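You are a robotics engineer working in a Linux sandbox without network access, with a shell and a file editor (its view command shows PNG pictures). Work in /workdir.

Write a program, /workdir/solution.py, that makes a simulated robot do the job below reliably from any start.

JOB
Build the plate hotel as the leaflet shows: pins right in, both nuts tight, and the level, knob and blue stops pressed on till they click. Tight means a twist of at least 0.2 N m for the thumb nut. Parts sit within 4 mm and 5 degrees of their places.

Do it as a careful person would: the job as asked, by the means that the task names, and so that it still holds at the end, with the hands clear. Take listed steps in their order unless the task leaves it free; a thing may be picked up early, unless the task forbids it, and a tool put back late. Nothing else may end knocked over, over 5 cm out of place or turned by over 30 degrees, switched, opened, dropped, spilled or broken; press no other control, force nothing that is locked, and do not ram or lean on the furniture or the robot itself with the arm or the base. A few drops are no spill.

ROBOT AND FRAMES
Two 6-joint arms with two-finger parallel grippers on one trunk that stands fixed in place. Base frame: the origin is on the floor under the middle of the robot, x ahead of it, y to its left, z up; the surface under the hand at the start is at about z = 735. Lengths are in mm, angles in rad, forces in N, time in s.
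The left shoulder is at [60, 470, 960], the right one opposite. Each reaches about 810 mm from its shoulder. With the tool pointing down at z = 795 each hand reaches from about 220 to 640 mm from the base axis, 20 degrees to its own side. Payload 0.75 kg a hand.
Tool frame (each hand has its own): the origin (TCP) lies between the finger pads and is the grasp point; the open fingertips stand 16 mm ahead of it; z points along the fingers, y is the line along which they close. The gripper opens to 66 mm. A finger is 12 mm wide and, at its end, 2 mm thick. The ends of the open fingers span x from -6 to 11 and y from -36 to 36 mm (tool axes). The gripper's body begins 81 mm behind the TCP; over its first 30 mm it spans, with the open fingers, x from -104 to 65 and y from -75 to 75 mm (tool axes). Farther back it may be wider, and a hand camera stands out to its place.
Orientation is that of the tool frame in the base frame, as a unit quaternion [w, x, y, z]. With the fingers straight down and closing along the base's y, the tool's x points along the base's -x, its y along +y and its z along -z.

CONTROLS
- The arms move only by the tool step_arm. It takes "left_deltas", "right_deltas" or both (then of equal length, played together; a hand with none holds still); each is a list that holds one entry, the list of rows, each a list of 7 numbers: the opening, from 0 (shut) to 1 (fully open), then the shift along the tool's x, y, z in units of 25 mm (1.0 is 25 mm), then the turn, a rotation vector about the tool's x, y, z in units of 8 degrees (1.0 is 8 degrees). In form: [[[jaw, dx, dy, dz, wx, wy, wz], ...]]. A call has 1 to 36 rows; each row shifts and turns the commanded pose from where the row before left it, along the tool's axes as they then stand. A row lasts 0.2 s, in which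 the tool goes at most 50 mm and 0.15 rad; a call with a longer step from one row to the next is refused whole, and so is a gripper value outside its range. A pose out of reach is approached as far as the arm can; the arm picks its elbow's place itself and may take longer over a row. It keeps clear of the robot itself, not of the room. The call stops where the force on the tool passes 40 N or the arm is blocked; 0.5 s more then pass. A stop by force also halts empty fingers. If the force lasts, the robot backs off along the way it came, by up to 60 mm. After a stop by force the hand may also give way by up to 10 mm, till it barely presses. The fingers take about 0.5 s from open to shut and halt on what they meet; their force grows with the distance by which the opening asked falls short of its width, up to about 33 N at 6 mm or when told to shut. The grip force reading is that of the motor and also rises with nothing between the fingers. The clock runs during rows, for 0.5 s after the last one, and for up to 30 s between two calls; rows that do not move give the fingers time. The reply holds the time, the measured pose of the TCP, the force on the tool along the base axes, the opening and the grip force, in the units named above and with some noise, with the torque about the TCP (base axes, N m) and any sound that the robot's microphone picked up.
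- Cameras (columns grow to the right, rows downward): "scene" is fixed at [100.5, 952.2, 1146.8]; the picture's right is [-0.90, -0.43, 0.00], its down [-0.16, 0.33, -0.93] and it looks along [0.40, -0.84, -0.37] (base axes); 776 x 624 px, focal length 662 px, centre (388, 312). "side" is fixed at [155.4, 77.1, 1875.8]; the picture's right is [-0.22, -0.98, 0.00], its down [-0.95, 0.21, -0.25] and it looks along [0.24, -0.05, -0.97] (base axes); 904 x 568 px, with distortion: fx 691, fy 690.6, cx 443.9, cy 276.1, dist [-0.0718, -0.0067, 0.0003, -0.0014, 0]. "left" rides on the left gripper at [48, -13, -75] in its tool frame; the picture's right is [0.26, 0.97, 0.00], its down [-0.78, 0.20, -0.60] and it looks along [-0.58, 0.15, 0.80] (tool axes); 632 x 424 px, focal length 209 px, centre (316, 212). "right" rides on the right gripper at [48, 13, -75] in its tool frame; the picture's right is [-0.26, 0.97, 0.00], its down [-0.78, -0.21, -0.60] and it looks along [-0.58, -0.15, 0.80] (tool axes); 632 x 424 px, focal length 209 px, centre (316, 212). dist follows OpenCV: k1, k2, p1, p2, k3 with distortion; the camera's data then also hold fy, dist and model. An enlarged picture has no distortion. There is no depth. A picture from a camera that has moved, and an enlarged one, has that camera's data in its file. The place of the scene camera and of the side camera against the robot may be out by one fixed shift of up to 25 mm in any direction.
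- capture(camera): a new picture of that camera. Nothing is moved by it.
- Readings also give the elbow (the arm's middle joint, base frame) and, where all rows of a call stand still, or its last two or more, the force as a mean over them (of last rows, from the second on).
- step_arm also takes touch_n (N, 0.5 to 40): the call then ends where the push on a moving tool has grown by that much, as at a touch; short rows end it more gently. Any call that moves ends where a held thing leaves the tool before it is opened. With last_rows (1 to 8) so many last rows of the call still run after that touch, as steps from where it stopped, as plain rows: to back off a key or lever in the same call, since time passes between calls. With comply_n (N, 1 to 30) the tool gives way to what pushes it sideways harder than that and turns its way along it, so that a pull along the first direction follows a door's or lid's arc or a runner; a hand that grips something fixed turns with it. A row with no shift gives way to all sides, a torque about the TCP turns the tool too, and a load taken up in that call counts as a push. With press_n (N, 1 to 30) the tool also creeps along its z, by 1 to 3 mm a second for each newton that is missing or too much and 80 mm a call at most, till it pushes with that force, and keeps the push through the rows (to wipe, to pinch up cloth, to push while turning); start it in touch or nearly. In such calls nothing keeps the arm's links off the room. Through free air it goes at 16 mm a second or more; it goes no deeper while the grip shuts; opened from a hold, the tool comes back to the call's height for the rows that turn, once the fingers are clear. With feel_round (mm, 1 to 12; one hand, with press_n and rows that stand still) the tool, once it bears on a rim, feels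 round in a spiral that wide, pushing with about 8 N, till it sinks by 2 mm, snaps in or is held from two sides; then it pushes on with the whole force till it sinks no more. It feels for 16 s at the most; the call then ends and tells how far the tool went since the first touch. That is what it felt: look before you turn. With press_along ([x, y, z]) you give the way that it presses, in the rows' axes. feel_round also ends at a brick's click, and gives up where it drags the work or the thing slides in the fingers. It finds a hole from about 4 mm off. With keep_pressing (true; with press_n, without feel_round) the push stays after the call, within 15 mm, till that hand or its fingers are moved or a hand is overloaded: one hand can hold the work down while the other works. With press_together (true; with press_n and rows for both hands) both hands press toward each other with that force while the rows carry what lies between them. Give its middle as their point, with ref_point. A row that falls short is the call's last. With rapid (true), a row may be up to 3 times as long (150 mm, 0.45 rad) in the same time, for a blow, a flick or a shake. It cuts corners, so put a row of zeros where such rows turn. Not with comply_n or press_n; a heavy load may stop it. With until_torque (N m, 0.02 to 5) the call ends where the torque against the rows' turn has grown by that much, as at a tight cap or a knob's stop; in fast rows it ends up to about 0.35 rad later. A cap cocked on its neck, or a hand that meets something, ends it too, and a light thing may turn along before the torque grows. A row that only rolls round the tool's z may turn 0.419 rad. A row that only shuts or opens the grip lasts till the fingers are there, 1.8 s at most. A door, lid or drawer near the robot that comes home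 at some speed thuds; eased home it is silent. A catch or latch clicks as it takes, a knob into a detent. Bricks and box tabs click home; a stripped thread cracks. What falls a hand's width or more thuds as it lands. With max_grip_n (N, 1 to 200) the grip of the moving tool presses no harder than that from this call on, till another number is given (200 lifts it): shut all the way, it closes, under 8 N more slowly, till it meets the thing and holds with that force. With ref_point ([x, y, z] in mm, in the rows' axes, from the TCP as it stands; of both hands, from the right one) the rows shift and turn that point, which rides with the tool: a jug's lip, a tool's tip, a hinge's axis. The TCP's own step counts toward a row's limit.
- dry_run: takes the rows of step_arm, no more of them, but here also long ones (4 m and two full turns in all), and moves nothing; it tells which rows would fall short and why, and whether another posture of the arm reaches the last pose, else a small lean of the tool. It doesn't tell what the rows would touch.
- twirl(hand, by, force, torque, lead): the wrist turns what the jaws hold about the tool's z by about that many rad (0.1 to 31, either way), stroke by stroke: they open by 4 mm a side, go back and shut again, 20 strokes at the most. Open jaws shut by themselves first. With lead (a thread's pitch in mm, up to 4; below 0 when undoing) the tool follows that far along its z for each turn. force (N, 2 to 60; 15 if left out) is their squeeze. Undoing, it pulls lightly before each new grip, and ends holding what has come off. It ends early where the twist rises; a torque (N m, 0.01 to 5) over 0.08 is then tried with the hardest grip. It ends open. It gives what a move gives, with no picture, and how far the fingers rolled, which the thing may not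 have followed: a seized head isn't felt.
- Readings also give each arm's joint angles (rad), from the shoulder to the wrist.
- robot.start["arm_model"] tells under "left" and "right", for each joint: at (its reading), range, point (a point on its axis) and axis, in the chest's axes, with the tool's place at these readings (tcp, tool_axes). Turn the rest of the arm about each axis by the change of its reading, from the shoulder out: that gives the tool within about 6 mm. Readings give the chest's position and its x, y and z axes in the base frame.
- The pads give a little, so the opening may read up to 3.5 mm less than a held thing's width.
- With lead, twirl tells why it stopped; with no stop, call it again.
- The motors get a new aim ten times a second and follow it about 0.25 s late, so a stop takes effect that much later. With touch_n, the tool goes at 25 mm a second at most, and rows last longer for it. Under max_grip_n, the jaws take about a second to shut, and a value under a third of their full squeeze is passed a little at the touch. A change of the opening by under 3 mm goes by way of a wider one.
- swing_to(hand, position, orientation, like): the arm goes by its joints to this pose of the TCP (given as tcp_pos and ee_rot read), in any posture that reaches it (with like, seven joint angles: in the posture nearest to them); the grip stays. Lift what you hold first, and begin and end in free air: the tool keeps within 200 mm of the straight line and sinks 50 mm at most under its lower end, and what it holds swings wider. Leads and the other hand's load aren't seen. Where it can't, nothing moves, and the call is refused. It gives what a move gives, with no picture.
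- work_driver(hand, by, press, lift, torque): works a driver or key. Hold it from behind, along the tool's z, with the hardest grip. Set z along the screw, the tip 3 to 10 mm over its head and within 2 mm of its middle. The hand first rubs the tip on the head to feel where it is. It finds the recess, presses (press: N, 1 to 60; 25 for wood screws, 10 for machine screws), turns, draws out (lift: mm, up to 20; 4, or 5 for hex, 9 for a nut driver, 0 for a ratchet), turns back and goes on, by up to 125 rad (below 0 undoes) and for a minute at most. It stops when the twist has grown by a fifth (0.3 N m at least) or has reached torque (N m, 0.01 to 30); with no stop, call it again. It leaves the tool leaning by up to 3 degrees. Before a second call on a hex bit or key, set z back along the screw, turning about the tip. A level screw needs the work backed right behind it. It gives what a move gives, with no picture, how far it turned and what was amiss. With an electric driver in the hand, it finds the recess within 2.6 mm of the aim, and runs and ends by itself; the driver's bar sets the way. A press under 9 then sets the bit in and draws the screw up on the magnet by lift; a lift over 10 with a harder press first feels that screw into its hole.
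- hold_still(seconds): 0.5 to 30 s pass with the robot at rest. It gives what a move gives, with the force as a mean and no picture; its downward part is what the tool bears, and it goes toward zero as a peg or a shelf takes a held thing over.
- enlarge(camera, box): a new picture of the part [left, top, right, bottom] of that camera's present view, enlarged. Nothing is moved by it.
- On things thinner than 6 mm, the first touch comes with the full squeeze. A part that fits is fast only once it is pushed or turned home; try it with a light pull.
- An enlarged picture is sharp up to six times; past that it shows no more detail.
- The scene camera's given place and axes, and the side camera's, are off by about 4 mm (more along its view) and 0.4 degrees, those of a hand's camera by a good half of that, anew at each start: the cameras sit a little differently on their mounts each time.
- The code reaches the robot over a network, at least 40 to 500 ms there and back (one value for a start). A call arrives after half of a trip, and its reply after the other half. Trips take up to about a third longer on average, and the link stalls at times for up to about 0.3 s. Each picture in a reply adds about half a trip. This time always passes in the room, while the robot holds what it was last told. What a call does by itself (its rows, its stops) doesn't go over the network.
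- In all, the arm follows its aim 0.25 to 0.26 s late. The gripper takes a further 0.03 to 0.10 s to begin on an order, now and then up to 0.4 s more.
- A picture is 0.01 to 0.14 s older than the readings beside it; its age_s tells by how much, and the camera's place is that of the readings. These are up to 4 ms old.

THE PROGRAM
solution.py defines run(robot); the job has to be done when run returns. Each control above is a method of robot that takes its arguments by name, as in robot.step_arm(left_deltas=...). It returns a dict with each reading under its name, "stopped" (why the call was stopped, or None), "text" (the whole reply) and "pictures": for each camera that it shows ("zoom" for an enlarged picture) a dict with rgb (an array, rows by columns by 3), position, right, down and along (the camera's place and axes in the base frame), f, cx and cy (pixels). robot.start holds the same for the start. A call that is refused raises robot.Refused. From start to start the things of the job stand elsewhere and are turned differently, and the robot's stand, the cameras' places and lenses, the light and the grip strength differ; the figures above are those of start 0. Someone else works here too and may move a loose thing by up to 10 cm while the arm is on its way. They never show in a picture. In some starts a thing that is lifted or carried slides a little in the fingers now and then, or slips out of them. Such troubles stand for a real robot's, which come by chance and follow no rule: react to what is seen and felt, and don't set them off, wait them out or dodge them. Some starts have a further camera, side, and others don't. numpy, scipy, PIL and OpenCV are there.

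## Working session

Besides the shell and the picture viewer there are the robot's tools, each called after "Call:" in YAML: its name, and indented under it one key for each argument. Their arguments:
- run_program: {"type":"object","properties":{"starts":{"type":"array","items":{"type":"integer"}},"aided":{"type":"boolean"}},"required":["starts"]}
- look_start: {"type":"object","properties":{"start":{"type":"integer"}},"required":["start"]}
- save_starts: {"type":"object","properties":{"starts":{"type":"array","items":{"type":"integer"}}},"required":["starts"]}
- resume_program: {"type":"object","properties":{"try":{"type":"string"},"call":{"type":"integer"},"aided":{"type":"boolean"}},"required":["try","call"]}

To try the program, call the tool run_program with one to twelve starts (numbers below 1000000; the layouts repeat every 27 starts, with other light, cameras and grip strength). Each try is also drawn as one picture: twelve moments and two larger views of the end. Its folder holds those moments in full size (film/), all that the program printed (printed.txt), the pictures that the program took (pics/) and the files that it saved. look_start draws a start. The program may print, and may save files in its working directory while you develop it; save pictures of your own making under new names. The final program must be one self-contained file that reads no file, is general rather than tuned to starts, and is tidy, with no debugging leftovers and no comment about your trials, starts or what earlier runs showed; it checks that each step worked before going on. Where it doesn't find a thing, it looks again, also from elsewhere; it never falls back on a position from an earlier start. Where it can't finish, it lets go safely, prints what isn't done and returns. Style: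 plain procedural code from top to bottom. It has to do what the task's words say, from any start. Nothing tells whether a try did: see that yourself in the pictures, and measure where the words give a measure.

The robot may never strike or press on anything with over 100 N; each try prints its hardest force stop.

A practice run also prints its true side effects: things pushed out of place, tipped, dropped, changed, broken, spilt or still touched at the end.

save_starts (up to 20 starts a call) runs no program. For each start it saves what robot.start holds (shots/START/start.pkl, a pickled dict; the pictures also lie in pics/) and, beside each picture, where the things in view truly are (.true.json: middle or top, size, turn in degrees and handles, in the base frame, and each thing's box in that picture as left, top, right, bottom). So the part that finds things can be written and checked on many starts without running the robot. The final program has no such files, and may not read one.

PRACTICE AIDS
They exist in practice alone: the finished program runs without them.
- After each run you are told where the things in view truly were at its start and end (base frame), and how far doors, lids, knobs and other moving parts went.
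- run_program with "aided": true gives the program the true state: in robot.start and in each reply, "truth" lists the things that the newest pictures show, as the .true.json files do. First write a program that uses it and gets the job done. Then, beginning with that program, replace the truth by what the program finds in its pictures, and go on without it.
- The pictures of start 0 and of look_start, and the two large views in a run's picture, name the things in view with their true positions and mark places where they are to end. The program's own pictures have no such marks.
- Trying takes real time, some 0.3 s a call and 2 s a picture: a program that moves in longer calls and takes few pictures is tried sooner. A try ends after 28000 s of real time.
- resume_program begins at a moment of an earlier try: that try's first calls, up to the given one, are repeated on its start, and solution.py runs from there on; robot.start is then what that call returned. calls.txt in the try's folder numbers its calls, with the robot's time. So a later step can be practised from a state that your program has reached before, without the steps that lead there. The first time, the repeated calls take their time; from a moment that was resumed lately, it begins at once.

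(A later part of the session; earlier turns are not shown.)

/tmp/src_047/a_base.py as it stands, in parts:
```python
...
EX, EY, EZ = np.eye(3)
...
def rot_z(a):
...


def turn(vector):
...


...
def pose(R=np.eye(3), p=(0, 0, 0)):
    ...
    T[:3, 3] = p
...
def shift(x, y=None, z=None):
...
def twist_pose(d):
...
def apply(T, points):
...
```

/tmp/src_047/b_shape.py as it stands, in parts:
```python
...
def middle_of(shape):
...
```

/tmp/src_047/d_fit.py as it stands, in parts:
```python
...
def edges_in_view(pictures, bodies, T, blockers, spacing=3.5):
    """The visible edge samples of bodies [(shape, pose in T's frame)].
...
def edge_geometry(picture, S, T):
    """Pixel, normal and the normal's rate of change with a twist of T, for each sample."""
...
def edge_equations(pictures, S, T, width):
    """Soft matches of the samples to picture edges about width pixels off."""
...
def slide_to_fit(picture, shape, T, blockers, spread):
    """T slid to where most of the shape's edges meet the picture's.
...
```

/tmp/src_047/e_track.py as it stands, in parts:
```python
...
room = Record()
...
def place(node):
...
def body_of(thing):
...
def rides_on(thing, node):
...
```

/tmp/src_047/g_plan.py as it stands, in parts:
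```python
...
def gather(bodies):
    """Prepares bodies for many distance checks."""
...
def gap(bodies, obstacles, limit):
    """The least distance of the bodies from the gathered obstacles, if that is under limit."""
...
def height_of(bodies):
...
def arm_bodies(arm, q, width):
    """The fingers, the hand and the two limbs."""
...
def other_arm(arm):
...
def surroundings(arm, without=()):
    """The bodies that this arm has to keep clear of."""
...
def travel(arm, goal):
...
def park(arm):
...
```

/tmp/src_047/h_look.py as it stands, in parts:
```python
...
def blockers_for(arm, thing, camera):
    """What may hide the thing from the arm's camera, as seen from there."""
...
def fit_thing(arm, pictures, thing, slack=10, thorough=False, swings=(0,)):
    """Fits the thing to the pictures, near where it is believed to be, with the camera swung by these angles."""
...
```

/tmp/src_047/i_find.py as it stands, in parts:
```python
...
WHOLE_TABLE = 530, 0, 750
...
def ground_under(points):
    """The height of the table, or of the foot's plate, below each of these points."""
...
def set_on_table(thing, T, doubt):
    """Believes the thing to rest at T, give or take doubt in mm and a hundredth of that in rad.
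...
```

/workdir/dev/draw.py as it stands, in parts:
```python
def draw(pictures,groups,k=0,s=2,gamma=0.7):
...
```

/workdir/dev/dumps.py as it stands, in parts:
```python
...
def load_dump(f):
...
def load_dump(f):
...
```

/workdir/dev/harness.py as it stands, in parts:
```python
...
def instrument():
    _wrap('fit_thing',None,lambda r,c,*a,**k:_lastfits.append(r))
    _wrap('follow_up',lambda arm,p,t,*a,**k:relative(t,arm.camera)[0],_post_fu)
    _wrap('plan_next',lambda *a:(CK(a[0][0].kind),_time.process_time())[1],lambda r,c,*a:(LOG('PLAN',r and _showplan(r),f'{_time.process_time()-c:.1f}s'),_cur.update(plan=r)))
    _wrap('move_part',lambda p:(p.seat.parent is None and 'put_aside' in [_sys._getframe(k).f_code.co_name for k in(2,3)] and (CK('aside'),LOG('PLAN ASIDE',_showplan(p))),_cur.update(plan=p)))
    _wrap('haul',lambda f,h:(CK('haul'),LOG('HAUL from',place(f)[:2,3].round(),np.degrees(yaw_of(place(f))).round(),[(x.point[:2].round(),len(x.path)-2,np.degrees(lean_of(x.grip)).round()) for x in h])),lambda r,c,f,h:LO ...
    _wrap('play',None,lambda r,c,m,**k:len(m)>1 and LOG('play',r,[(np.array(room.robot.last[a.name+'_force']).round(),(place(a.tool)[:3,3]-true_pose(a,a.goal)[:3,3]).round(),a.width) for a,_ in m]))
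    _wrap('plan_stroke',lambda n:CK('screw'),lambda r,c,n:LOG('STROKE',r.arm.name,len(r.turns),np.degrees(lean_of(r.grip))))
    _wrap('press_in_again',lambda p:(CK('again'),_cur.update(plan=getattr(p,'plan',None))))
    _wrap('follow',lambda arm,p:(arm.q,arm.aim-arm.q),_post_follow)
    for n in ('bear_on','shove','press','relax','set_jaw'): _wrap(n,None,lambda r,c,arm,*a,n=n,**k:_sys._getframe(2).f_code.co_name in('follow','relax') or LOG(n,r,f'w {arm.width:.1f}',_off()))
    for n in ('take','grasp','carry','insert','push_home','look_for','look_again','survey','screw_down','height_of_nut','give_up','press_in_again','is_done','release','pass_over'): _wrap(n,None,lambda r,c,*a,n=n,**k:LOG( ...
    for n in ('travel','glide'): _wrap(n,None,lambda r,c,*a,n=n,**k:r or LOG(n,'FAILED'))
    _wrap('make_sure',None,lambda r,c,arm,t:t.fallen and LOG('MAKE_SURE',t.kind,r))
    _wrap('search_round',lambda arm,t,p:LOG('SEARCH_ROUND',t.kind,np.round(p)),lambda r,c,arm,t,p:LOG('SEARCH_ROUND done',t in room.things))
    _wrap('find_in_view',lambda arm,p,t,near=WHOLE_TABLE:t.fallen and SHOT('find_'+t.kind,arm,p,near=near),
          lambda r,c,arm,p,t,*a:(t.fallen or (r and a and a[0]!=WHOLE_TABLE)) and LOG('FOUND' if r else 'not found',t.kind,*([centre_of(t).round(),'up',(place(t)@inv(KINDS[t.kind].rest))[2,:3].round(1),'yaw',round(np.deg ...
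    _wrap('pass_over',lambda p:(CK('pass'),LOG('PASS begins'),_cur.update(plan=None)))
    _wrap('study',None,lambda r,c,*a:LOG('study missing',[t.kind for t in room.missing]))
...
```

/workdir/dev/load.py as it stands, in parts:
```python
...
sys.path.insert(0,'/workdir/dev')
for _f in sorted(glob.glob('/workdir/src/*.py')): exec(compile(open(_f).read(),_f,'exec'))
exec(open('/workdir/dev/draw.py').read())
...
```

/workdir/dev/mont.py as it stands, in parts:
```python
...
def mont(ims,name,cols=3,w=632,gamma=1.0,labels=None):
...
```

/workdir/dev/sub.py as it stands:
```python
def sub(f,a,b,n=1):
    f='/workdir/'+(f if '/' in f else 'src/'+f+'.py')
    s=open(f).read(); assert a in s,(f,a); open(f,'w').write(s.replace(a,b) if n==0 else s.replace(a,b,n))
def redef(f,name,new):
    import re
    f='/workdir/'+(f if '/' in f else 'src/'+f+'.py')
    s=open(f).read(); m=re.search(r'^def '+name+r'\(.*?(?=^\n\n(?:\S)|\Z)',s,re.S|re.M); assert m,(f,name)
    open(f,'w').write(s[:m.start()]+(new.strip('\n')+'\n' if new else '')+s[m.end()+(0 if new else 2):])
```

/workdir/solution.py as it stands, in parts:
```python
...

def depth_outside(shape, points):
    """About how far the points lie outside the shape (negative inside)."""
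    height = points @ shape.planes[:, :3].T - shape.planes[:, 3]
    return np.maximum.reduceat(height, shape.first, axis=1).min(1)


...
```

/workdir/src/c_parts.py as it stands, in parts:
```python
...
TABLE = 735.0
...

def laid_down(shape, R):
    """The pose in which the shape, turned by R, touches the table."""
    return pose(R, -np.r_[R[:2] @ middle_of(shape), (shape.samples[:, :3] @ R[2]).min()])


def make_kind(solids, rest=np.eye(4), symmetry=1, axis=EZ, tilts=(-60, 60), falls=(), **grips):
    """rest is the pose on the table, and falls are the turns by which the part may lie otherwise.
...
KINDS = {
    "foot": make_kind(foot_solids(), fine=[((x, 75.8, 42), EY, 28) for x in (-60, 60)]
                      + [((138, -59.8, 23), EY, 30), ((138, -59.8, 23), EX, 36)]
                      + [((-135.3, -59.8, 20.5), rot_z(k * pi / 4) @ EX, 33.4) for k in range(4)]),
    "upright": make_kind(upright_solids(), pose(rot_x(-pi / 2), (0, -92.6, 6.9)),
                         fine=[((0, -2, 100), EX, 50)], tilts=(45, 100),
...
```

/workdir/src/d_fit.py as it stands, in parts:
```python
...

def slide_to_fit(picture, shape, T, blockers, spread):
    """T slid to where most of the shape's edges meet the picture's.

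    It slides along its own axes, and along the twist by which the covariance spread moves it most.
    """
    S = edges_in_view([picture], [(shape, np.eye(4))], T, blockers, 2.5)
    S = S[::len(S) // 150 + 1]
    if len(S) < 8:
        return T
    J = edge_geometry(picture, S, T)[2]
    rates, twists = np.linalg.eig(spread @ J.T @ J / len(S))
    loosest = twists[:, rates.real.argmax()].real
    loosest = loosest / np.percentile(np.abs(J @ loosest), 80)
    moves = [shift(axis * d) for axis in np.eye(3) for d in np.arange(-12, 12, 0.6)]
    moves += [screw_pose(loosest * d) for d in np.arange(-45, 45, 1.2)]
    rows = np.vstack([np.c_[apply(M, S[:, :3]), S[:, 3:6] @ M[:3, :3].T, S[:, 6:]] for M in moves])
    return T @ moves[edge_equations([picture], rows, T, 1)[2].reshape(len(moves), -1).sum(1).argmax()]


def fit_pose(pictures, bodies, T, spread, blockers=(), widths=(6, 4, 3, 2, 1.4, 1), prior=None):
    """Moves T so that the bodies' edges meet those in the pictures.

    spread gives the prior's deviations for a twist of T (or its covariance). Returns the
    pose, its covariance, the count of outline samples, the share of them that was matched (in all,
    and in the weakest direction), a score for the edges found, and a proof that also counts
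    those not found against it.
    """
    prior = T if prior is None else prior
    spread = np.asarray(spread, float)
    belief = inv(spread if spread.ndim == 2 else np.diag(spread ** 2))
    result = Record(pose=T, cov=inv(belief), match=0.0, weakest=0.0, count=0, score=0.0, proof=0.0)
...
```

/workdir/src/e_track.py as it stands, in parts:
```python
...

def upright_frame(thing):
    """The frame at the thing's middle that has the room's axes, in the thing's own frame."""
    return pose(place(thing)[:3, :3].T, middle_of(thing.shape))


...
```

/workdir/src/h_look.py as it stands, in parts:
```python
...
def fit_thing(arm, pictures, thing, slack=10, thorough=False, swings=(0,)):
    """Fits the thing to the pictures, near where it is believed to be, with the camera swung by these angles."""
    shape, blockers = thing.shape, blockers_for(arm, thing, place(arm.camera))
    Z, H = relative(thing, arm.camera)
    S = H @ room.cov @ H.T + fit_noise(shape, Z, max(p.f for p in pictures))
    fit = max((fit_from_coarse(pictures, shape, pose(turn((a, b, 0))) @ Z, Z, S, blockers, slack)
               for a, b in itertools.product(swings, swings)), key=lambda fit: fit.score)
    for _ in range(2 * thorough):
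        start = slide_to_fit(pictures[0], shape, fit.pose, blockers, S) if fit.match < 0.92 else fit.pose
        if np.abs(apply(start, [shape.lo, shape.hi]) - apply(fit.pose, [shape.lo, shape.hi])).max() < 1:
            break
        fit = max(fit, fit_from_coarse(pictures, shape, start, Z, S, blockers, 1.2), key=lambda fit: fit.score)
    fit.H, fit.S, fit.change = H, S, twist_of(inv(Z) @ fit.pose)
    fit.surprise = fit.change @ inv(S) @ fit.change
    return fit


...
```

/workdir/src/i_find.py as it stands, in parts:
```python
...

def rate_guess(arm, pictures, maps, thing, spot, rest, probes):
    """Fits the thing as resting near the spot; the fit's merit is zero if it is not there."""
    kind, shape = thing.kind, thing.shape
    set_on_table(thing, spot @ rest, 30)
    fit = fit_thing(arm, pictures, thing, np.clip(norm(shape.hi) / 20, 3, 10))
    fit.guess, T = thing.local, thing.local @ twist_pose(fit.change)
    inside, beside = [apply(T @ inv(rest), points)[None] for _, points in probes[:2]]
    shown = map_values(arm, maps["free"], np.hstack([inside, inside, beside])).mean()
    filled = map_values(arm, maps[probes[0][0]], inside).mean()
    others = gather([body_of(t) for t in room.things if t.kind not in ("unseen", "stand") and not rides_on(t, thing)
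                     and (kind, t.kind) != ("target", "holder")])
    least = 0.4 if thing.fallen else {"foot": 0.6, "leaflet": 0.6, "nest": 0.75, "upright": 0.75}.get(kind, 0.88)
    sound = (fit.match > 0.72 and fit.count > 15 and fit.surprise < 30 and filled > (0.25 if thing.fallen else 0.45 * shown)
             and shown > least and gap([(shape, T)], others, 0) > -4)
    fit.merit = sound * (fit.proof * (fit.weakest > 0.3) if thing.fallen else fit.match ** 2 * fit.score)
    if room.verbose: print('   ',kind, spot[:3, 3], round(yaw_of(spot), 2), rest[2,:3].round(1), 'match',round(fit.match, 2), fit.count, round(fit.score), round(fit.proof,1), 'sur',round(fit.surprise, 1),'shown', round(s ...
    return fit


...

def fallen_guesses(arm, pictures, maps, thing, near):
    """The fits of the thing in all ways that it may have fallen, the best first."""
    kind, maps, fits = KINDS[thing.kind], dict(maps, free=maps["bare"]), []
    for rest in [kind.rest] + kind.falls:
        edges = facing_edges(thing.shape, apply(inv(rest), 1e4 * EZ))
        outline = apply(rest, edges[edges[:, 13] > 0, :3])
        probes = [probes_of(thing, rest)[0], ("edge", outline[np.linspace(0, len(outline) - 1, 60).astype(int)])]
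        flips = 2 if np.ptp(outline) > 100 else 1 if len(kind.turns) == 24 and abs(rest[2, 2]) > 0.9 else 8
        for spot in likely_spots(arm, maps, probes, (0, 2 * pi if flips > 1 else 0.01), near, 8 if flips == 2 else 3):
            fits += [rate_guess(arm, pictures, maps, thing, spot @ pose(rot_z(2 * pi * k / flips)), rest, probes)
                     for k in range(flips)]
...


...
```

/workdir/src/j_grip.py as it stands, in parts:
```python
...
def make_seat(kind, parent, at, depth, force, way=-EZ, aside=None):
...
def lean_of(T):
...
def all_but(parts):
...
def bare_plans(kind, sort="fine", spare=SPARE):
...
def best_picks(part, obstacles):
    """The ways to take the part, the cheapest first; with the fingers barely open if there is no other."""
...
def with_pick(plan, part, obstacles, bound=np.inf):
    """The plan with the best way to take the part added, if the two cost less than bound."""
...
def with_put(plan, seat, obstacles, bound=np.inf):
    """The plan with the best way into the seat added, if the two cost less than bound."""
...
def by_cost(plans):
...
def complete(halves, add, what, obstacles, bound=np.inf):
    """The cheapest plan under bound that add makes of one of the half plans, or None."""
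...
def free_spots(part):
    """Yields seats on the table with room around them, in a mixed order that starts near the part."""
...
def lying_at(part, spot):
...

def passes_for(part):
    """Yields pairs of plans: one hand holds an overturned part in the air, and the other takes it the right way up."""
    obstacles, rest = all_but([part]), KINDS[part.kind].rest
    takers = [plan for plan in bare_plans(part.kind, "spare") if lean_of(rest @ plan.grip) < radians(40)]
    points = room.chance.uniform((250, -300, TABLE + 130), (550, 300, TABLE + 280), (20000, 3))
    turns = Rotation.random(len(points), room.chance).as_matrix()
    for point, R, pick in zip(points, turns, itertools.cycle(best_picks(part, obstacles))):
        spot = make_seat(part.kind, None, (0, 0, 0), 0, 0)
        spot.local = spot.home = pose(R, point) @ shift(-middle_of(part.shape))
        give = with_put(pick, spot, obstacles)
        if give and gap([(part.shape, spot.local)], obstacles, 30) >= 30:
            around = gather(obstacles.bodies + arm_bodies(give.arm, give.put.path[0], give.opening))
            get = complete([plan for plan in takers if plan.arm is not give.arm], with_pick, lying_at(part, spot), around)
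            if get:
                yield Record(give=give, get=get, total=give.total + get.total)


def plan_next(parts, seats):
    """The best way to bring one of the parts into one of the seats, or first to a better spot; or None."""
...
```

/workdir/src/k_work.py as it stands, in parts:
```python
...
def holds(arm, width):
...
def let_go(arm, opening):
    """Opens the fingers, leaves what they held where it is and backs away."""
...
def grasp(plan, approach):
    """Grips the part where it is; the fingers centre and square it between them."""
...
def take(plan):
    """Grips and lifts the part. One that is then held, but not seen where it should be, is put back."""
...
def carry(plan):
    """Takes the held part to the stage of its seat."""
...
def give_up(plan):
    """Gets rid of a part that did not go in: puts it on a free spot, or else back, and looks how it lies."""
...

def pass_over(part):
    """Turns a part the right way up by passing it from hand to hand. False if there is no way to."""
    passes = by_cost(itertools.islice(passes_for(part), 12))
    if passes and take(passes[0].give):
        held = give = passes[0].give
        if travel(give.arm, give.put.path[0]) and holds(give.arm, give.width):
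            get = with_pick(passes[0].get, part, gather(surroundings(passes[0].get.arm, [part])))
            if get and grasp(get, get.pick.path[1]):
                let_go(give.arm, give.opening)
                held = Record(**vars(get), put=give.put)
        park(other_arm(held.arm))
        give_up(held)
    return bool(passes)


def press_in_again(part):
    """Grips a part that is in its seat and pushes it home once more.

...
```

```bash
cd /workdir; cat > /tmp/e2.py <<'EOF'
exec(open('/workdir/dev/sub.py').read())
sub('i_find','''    others = gather([body_of(t) for t in room.things if t.kind not in ("unseen", "stand") and not rides_on(t, thing)
                     and (kind, t.kind) != ("target", "holder")])
''','''    others = gather([body_of(t) for t in room.things if may_clash(thing, t)])
''')
sub('i_find','''    fit.merit = sound * (fit.proof * (fit.weakest > 0.3) if thing.fallen else fit.match ** 2 * fit.score)
''','''    sunk = ground_under([apply(T, middle_of(shape))])[0] - TABLE - height_of([(shape, T)])
    fit.merit = sound * (fit.proof * (fit.weakest > 0.3) * (1 - min(abs(sunk), 15) / 60) if thing.fallen else fit.match ** 2 * fit.score)
''')
sub('i_find','''def rate_guess(''','''def may_clash(thing, other):
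    """Whether the thing cannot be where the other is believed to be. One that falls knocks smaller ones away."""
    knocked = thing.fallen and other.parent is None and size_of(other.shape) < size_of(thing.shape) / 2
    return not (knocked or other.kind in ("unseen", "stand") or (thing.kind, other.kind) == ("target", "holder"))


def rate_guess(''')
sub('b_shape','''def depth_outside(''','''def size_of(shape):
    return norm(shape.hi - shape.lo)


def depth_outside(''')
import re,glob
for f in glob.glob('/workdir/src/*.py'):
    s=open(f).read();t=re.sub(r'(?<!return )norm\(((?:\w+\.)*shape)\.hi - \1\.lo\)',r'size_of(\1)',s)
    if t!=s: open(f,'w').write(t);print(f)
sub('i_find','''def fallen_guesses(arm, pictures, maps, thing, near):
    """The fits of the thing in all ways that it may have fallen, the best first."""
    kind, maps, fits = KINDS[thing.kind], dict(maps, free=maps["bare"]), []
    for rest in [kind.rest] + kind.falls:
''','''def propped_poses(kind):
    """The poses of a long part that has one end up on something."""
    lengthwise = np.eye(3)[np.argmax(kind.shape.hi - kind.shape.lo)]
    turns = [T[:3, :3] for T in [kind.rest] + kind.falls if abs(T[2, :3] @ lengthwise) < 0.5]
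    return [laid_down(kind.shape, turn(tilt * np.cross(R @ lengthwise, EZ)) @ R)
            for R in turns for tilt in (-0.5, -0.25, 0.25, 0.5)]


def fallen_guesses(arm, pictures, maps, thing, near):
    """Yields the fits of the thing in all ways that it may have fallen, the best first."""
    kind, maps = KINDS[thing.kind], dict(maps, free=maps["bare"])
    yield from guesses_at(arm, pictures, maps, thing, near, [kind.rest] + kind.falls)
    if size_of(thing.shape) > 100 and near is not WHOLE_TABLE:
        yield from guesses_at(arm, pictures, maps, thing, near, propped_poses(kind))


def guesses_at(arm, pictures, maps, thing, near, rests):
    kind, fits = KINDS[thing.kind], []
    for rest in rests:
''')
EOF
python /tmp/e2.py; grep -n "size_of" src/*.py | cut -c1-150;  python dev/t_fall2.py upright '048_*' 7:56 5:114 13:112 13:115 13:118 V | cut -c1-170 | awk '$0~/FOUND|--/ || $0~/match (0\.[7-9]|0.6[5-9])/' | head -50
```

```text
/workdir/src/i_find.py
/workdir/src/k_work.py
/workdir/src/h_look.py
/workdir/src/g_plan.py
src/b_shape.py:107:def size_of(shape):
src/g_plan.py:13:        cell = np.clip(size_of(shape) / 40, 3, 12)
src/h_look.py:57:    size, middle = size_of(shape), middle_of(shape)
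src/i_find.py:134:    propped = [size_of(thing.shape) / 20, 0.08, 0.08] if thing.fallen else [0.3, 0.003, 0.003]
src/i_find.py:141:    knocked = thing.fallen and other.parent is None and size_of(other.shape) < size_of(thing.shape) / 2
src/i_find.py:186:    if size_of(thing.shape) > 100 and near is not WHOLE_TABLE:
src/i_find.py:225:    middle, size = centre_of(thing), size_of(thing.shape)
src/k_work.py:230:    pictures = look_over(arm, points, np.clip(size_of(part.shape) / 1.5, 22, 34))
    upright [524.06 116.53 749.  ] 1.54 [-0.9  0.  -0.5] match 0.65 224 165 106.7 sur 3.1 shown 0.89 filled 0.97 weakest 0.56 False
    upright [555.89  90.9  735.  ] 1.76 [1.  0.  0.2] match 0.8 232 203 142.5 sur 11.3 shown 0.82 filled 0.98 weakest 0.69 True
13:112  r320   28s FOUND [539  93 802.] up [0.9 0.5 0 ] h -3 err [ 8  5 -1.] tilt 63
    upright [538.38 135.62 749.  ] 1.54 [-0.9  0.  -0.5] match 0.78 185 119 72.3 sur 3.1 shown 0.5 filled 0.92 weakest 0.26 True
    upright [514.51  64.03 749.  ] 1.43 [-0.9  0.  -0.5] match 0.74 206 162 108.8 sur 3.5 shown 0.33 filled 1.0 weakest 0.21 False
    upright [536.03 115.71 749.  ] 1.54 [-1.   0.  -0.2] match 0.78 205 190 136.3 sur 4.4 shown 0.44 filled 1.0 weakest 0.41 True
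    upright [529.12 104.03 749.  ] -1.55 [-0.9  0.   0.5] match 0.87 206 198 144.1 sur 3.0 shown 0.47 filled 1.0 weakest 0.77 True
    upright [537.85 104.03 749.  ] -1.6 [ 0.9  0.  -0.5] match 0.69 180 92 47.4 sur 23.9 shown 0.28 filled 1.0 weakest 0.34 False
    upright [535.35  94.52 749.  ] -1.6 [ 1.   0.  -0.2] match 0.67 175 96 52.4 sur 16.8 shown 0.28 filled 1.0 weakest 0.34 False
    upright [536.03  90.9  749.  ] 1.54 [1.  0.  0.2] match 0.72 229 195 134.0 sur 1.8 shown 0.47 filled 1.0 weakest 0.36 False
    upright [536.03 145.49 735.  ] 1.54 [1.  0.  0.2] match 0.77 191 158 107.5 sur 7.1 shown 0.5 filled 0.85 weakest 0.15 True
    upright [528.83 140.4  735.  ] 1.48 [0.9 0.  0.5] match 0.67 138 127 92.9 sur 2.1 shown 0.51 filled 0.85 weakest 0.26 False
    upright [543.15  87.9  749.  ] 1.65 [0.9 0.  0.5] match 0.72 137 128 93.9 sur 3.3 shown 0.43 filled 1.0 weakest 0.31 True
    upright [223.37  95.33 735.  ] 0.22 [0.  1.  0.2] match 0.66 105 76 46.6 sur 88.9 shown 0.33 filled 1.0 weakest 0.05 False
    upright [250.67  77.23 735.  ] 0.55 [0.  0.9 0.5] match 0.65 102 54 26.0 sur 18.4 shown 0.26 filled 1.0 weakest 0.53 False
13:115  r320   18s FOUND [538 122 803.] up [-0.9 -0.4 -0 ] h 13 err [ 7 34  0.] tilt 63
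    upright [511.35  65.72 749.  ] -1.82 [-1.   0.   0.2] match 0.69 307 174 97.6 sur 3.9 shown 0.27 filled 1.0 weakest 0.53 False
    upright [284.52 -66.31 735.  ] 0.44 [-0.9  0.   0.5] match 0.67 24 27 19.4 sur 8.2 shown 0.11 filled 0.99 weakest 0.0 False
    upright [516.01 104.03 749.  ] -1.71 [ 0.9  0.  -0.5] match 0.7 245 196 134.3 sur 0.7 shown 0.39 filled 0.95 weakest 0.49 False
    upright [516.15   8.13 749.  ] 1.43 [ 1.   0.  -0.2] match 0.7 61 54 38.5 sur 2.4 shown 0.0 filled 1.0 weakest 0.4 False
    upright [536.03  95.86 749.  ] 1.54 [1.  0.  0.2] match 0.76 187 177 128.8 sur 3.3 shown 0.36 filled 1.0 weakest 0.33 False
    upright [514.51  97.44 749.  ] 1.32 [0.9 0.  0.5] match 0.7 278 224 151.0 sur 1.9 shown 0.42 filled 0.98 weakest 0.37 False
13:118  r320   24s -- [([531.0, 88.0, 803.0], 63, np.float64(1.0))]
    upright [583.57 284.84 735.  ] 2.09 [ 0. -1.  0.] match 0.71 355 235 142.5 sur 0.2 shown 0.86 filled 1.0 weakest 0.49 False
    upright [517.46 245.17 735.  ] 2.09 [ 0. -1.  0.] match 0.66 220 129 70.7 sur 0.3 shown 0.56 filled 0.65 weakest 0.58 False
    upright [580.36 281.62 735.  ] 2.09 [0. 1. 0.] match 0.88 255 219 152.1 sur 0.7 shown 0.8 filled 0.92 weakest 0.76 True
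5:114   r128    3s FOUND [579 281 738.] up [-0 -0 -1.] h -9 err [-3 -1 -9.] tilt 90
    upright [ 549.88 -293.51  735.  ] -2.26 [ 0. -1.  0.] match 0.67 347 249 158.9 sur 1.0 shown 0.89 filled 0.92 weakest 0.44 False
    upright [ 555.48 -292.32  735.  ] 0.88 [0. 1. 0.] match 0.87 193 210 158.4 sur 0.0 shown 0.88 filled 0.92 weakest 0.78 True
7:56    r128    2s FOUND [ 552 -292  746.] up [ 0  0 -1.] h -1 err [ 3  0 -1.] tilt 90
```

```bash
cd /workdir; cat > /tmp/t2.py <<'EOF'
exec(open('/workdir/dev/dumps.py').read())
ims=[];lab=[]
for run,n,c,yaw,face in (('048_start5',114,(582,282),2.09,0),('048_start5',114,(582,282),2.09-pi,0),('048_start7',56,(552,-292),0.88,3)):
    d,arm,pics=load_dump(f'/workdir/runs/{run}/dumps/{n:04d}_find_upright.pkl')
    thing=next(t for t in room.missing if t.kind=='upright' and t.fallen)
    rest=([KINDS['upright'].rest]+KINDS['upright'].falls)[face]
    best=None
    for dx in (-12,-6,0,6,12):
        set_on_table(thing,pose(rot_z(yaw),(*c,TABLE))@shift(0,dx,0)@rest,30)
        fit=fit_thing(arm,pics,thing,10,thorough=False)
        T=thing.local@twist_pose(fit.change)
        print(run,dx,round(fit.match,2),fit.count,round(fit.proof),apply(T,middle_of(thing.shape)).round(),round(height_of([(thing.shape,T)])))
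        if best is None or fit.proof>best.proof: best=fit
    ims.append(draw(pics[-1:],[([(thing.shape,np.eye(4))],best.pose,blockers_for(arm,thing,place(arm.camera)))],s=1));lab.append(run)
mont(ims,'/workdir/v/a.png',cols=3,w=600,labels=lab)
EOF
python /tmp/t2.py
```

```text
048_start5 -12 0.3 382 7 [575. 278. 765.] 4
048_start5 -6 0.73 358 147 [566. 274. 748.] -1
048_start5 0 0.71 355 143 [566. 274. 747.] -3
048_start5 6 0.71 355 142 [566. 274. 747.] -3
048_start5 12 0.72 356 143 [566. 274. 747.] -4
048_start5 -12 0.9 346 222 [579. 281. 747.] 0
048_start5 -6 0.89 348 219 [579. 281. 747.] 0
048_start5 0 0.88 345 216 [579. 281. 747.] 0
048_start5 6 0.53 341 78 [597. 292. 748.] 0
048_start5 12 0.55 344 78 [597. 292. 748.] -1
048_start7 -12 0.87 192 158 [ 552. -292.  746.] -1
048_start7 -6 0.87 192 158 [ 552. -292.  746.] -1
048_start7 0 0.88 192 158 [ 552. -292.  746.] -1
048_start7 6 0.87 191 158 [ 552. -292.  746.] -1
048_start7 12 0.87 191 158 [ 552. -292.  746.] -1
```

View /workdir/v/a.png

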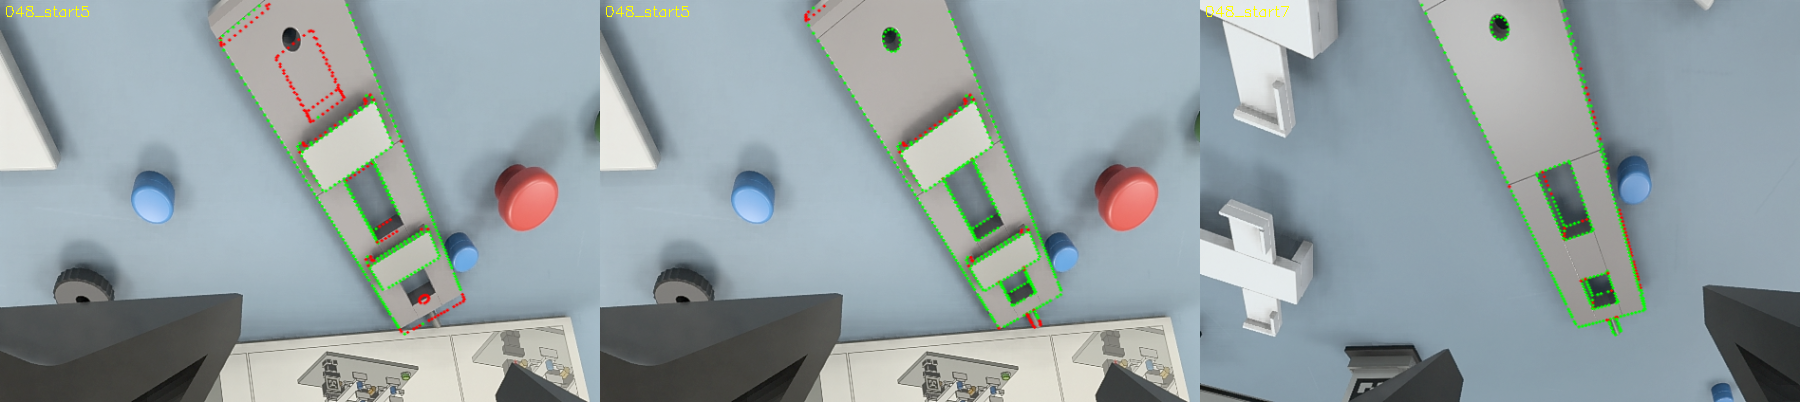

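```bash
cd /workdir; cat > /tmp/e3.py <<'EOF'
exec(open('/workdir/dev/sub.py').read())
redef('c_parts','laid_down','''
def laid_down(shape, R):
    """The pose in which the shape, turned by R, touches the table with its bulk over the origin."""
    points = shape.samples[:, :3] @ R.T
    return pose(R, -np.r_[np.percentile(points[:, :2], (3, 97), axis=0).mean(0), points[:, 2].min()])
''')
sub('d_fit','def slide_to_fit(picture, shape','def slide_to_fit(pictures, shape')
sub('d_fit','''meet the picture's.

    It slides''','''meet those in the pictures.

    It slides''')
sub('d_fit','S = edges_in_view([picture], [(shape, np.eye(4))], T, blockers, 2.5)','S = edges_in_view(pictures, [(shape, np.eye(4))], T, blockers, 2.5)')
sub('d_fit','J = edge_geometry(picture, S, T)[2]','J = edge_equations(pictures, S, T, 1)[0]')
sub('d_fit','edge_equations([picture], rows, T, 1)','edge_equations(pictures, rows, T, 1)')
sub('h_look','''    for _ in range(2 * thorough):
        start = slide_to_fit(pictures[0], shape,''','''    widest = [p for p in pictures if p.f < 1.05 * pictures[0].f]
    for _ in range(2 * thorough):
        start = slide_to_fit(widest, shape,''')
sub('i_find','''    fit.guess, T = thing.local''','''    if thing.fallen and is_long(thing) and fit.match > 0.5:
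        fit = fit_thing(arm, pictures, thing, thorough=True)
    fit.guess, T = thing.local''')
sub('i_find','if size_of(thing.shape) > 100 and near is not','if is_long(thing) and near is not')
sub('e_track','def upright_frame(thing):','''def is_long(thing):
    return size_of(thing.shape) > 150


def upright_frame(thing):''')
redef('j_grip','passes_for','''
def passes_for(part):
    """Yields pairs of plans: one hand holds an overturned part in the air, the other takes it and lays it down."""
    obstacles, rest = all_but([part]), KINDS[part.kind].rest
    picks, spots = best_picks(part, obstacles), list(itertools.islice(free_spots(part), 300))
    takers = by_cost(next(filter(None, (with_put(plan, spot, obstacles, 3) for spot in spots)), None)
                     for plan in bare_plans(part.kind, "spare") if picks and lean_of(rest @ plan.grip) < radians(42))
    points = room.chance.uniform((250, -90, TABLE + 130), (400, 90, TABLE + 320), (20000, 3))
    for point, R, pick in zip(points, Rotation.random(len(points), room.chance).as_matrix(), itertools.cycle(picks)):
        spot = make_seat(part.kind, None, (0, 0, 0), 0, 0)
        spot.local = spot.home = pose(R, point) @ shift(-middle_of(part.shape))
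        give = with_put(pick, spot, obstacles)
        if give and gap([(part.shape, spot.local)], obstacles, 30) >= 30:
            around = gather(obstacles.bodies + arm_bodies(give.arm, give.put.path[0], give.opening))
            get = complete([plan for plan in takers if plan.arm is not give.arm], with_pick, lying_at(part, spot), around)
            if get:
                yield Record(give=give, get=get, total=give.total + get.total)
''')
redef('k_work','pass_over','''
def pass_over(part):
    """Turns a part the right way up by passing it from hand to hand. False if there is no way to."""
    passes = by_cost(itertools.islice(passes_for(part), 20))
    if passes and take(passes[0].give):
        give, get = passes[0].give, passes[0].get
        held_out = travel(give.arm, give.put.path[0]) and holds(give.arm, give.width)
        get = held_out and with_pick(get, part, gather(surroundings(get.arm, [part])))
        if get and grasp(get, get.pick.path[1]):
            let_go(give.arm, give.opening)
            park(give.arm)
            (set_down if carry(get) else give_up)(get)
        else:
            park(other_arm(give.arm))
            give_up(give)
    return bool(passes)
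''')
EOF
python /tmp/e3.py; timeout 570 python dev/t_fall2.py upright '048_start[57]' | cut -c1-150 & timeout 570 python dev/t_fall2.py upright '048_start1[23]' | cut -c1-150; wait
```

```text
5:111   r320    8s FOUND [579 280 748.] up [0 0 1.] h 1 err [-3 -2  1.] tilt 90
5:114   r128    6s FOUND [579 281 738.] up [-0 -0 -1.] h -8 err [-3 -1 -9.] tilt 90
5:135   r320    9s FOUND [547 264 748.] up [ 0.1 -0   1 ] h -1 err [-4 -1  1.] tilt 90
5:138   r320    8s FOUND [548 264 746.] up [-0  0  1.] h -2 err [-3 -1 -1.] tilt 90
5:141   r320    7s FOUND [547 263 746.] up [0 0 1.] h -1 err [-4 -2 -1.] tilt 90
5:144   r128    6s FOUND [548 264 746.] up [0 0 1.] h -1 err [-3 -1 -1.] tilt 90
7:47    r320    9s FOUND [ 556 -289  742.] up [ 0.2  0  -1 ] h -11 err [ 7  3 -5.] tilt 90
7:50    r320   11s FOUND [ 553 -291  746.] up [ 0.1 -0  -1 ] h -2 err [ 4  1 -1.] tilt 90
7:53    r320   10s FOUND [ 554 -294  744.] up [-0  0 -1.] h -4 err [ 5 -2 -3.] tilt 90
7:56    r128    3s FOUND [ 552 -292  746.] up [ 0  0 -1.] h -1 err [ 3  0 -1.] tilt 90
7:74    r320   15s -- [([549.0, -292.0, 747.0], 90, np.float64(0.75))]
7:77    r128    5s FOUND [621 285 747.] up [-0 -0  1.] h -1 err [ 3  3 -0.] tilt 90
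7:83    r320   34s -- [([549.0, -292.0, 747.0], 90, np.float64(1.0))]
7:119   r320   24s -- [([549.0, -292.0, 747.0], 90, np.float64(1.0))]
7:122   r128    6s FOUND [601 283 747.] up [ 0 -0  1.] h 0 err [3 3 0.] tilt 90
7:128   r320   39s -- [([549.0, -292.0, 747.0], 90, np.float64(1.0))]
12:50   r320    8s FOUND [482 315 745.] up [-0  0  1.] h -2 err [ 5  1 -2.] tilt 90
12:53   r128    4s FOUND [482 315 746.] up [-0 -0  1.] h -1 err [ 5  1 -1.] tilt 90
12:68   r320    9s FOUND [637 158 747.] up [-0  0  1.] h -0 err [5 0 0.] tilt 90
12:71   r128    5s FOUND [637 159 748.] up [-0 -0  1.] h 0 err [5 1 1.] tilt 90
12:108  r320   19s -- [([704.0, 401.0, 747.0], 90, np.float64(1.0))]
12:111  r320    8s -- [([704.0, 401.0, 747.0], 90, np.float64(0.5))]
12:114  r320   29s -- [([704.0, 401.0, 747.0], 90, np.float64(1.0))]
13:112  r320   36s FOUND [529  93 803.] up [-0.9  0.5 -0 ] h -2 err [-2  5 -0.] tilt 63
13:115  r320   30s FOUND [539 118 817.] up [-0.8 -0.6 -0 ] h 15 err [ 8 30 14.] tilt 63
13:118  r320   34s FOUND [529  96 806.] up [-0.9  0.4 -0 ] h 3 err [-2  8  3.] tilt 63
13:136  r320   16s -- [([531.0, 88.0, 803.0], 63, np.float64(1.0))]
13:139  r128    4s FOUND [ 575 -331  746.] up [0 0 1.] h -1 err [ 3  5 -1.] tilt 90
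```

```bash
cd /workdir; ls; wc -l src/*; diff -r /tmp/src_047 src | diffstat 2>/dev/null || diff -r /tmp/src_047 src | grep -c '^[<>]'; ls runs | tail -12
```

```text
data
dev
pics
runs
shots
solution.py
src
start0
v
    88 src/a_base.py
   148 src/b_shape.py
   146 src/c_parts.py
   163 src/d_fit.py
   115 src/e_track.py
   202 src/f_arm.py
   183 src/g_plan.py
   148 src/h_look.py
   290 src/i_find.py
   284 src/j_grip.py
   455 src/k_work.py
    82 src/l_nut.py
   149 src/m_site.py
    96 src/z_run.py
  2549 total
125
047_start130
047_start131
047_start132
047_start133
048_start12
048_start13
048_start14
048_start16
048_start2
048_start4
048_start5
048_start7
```

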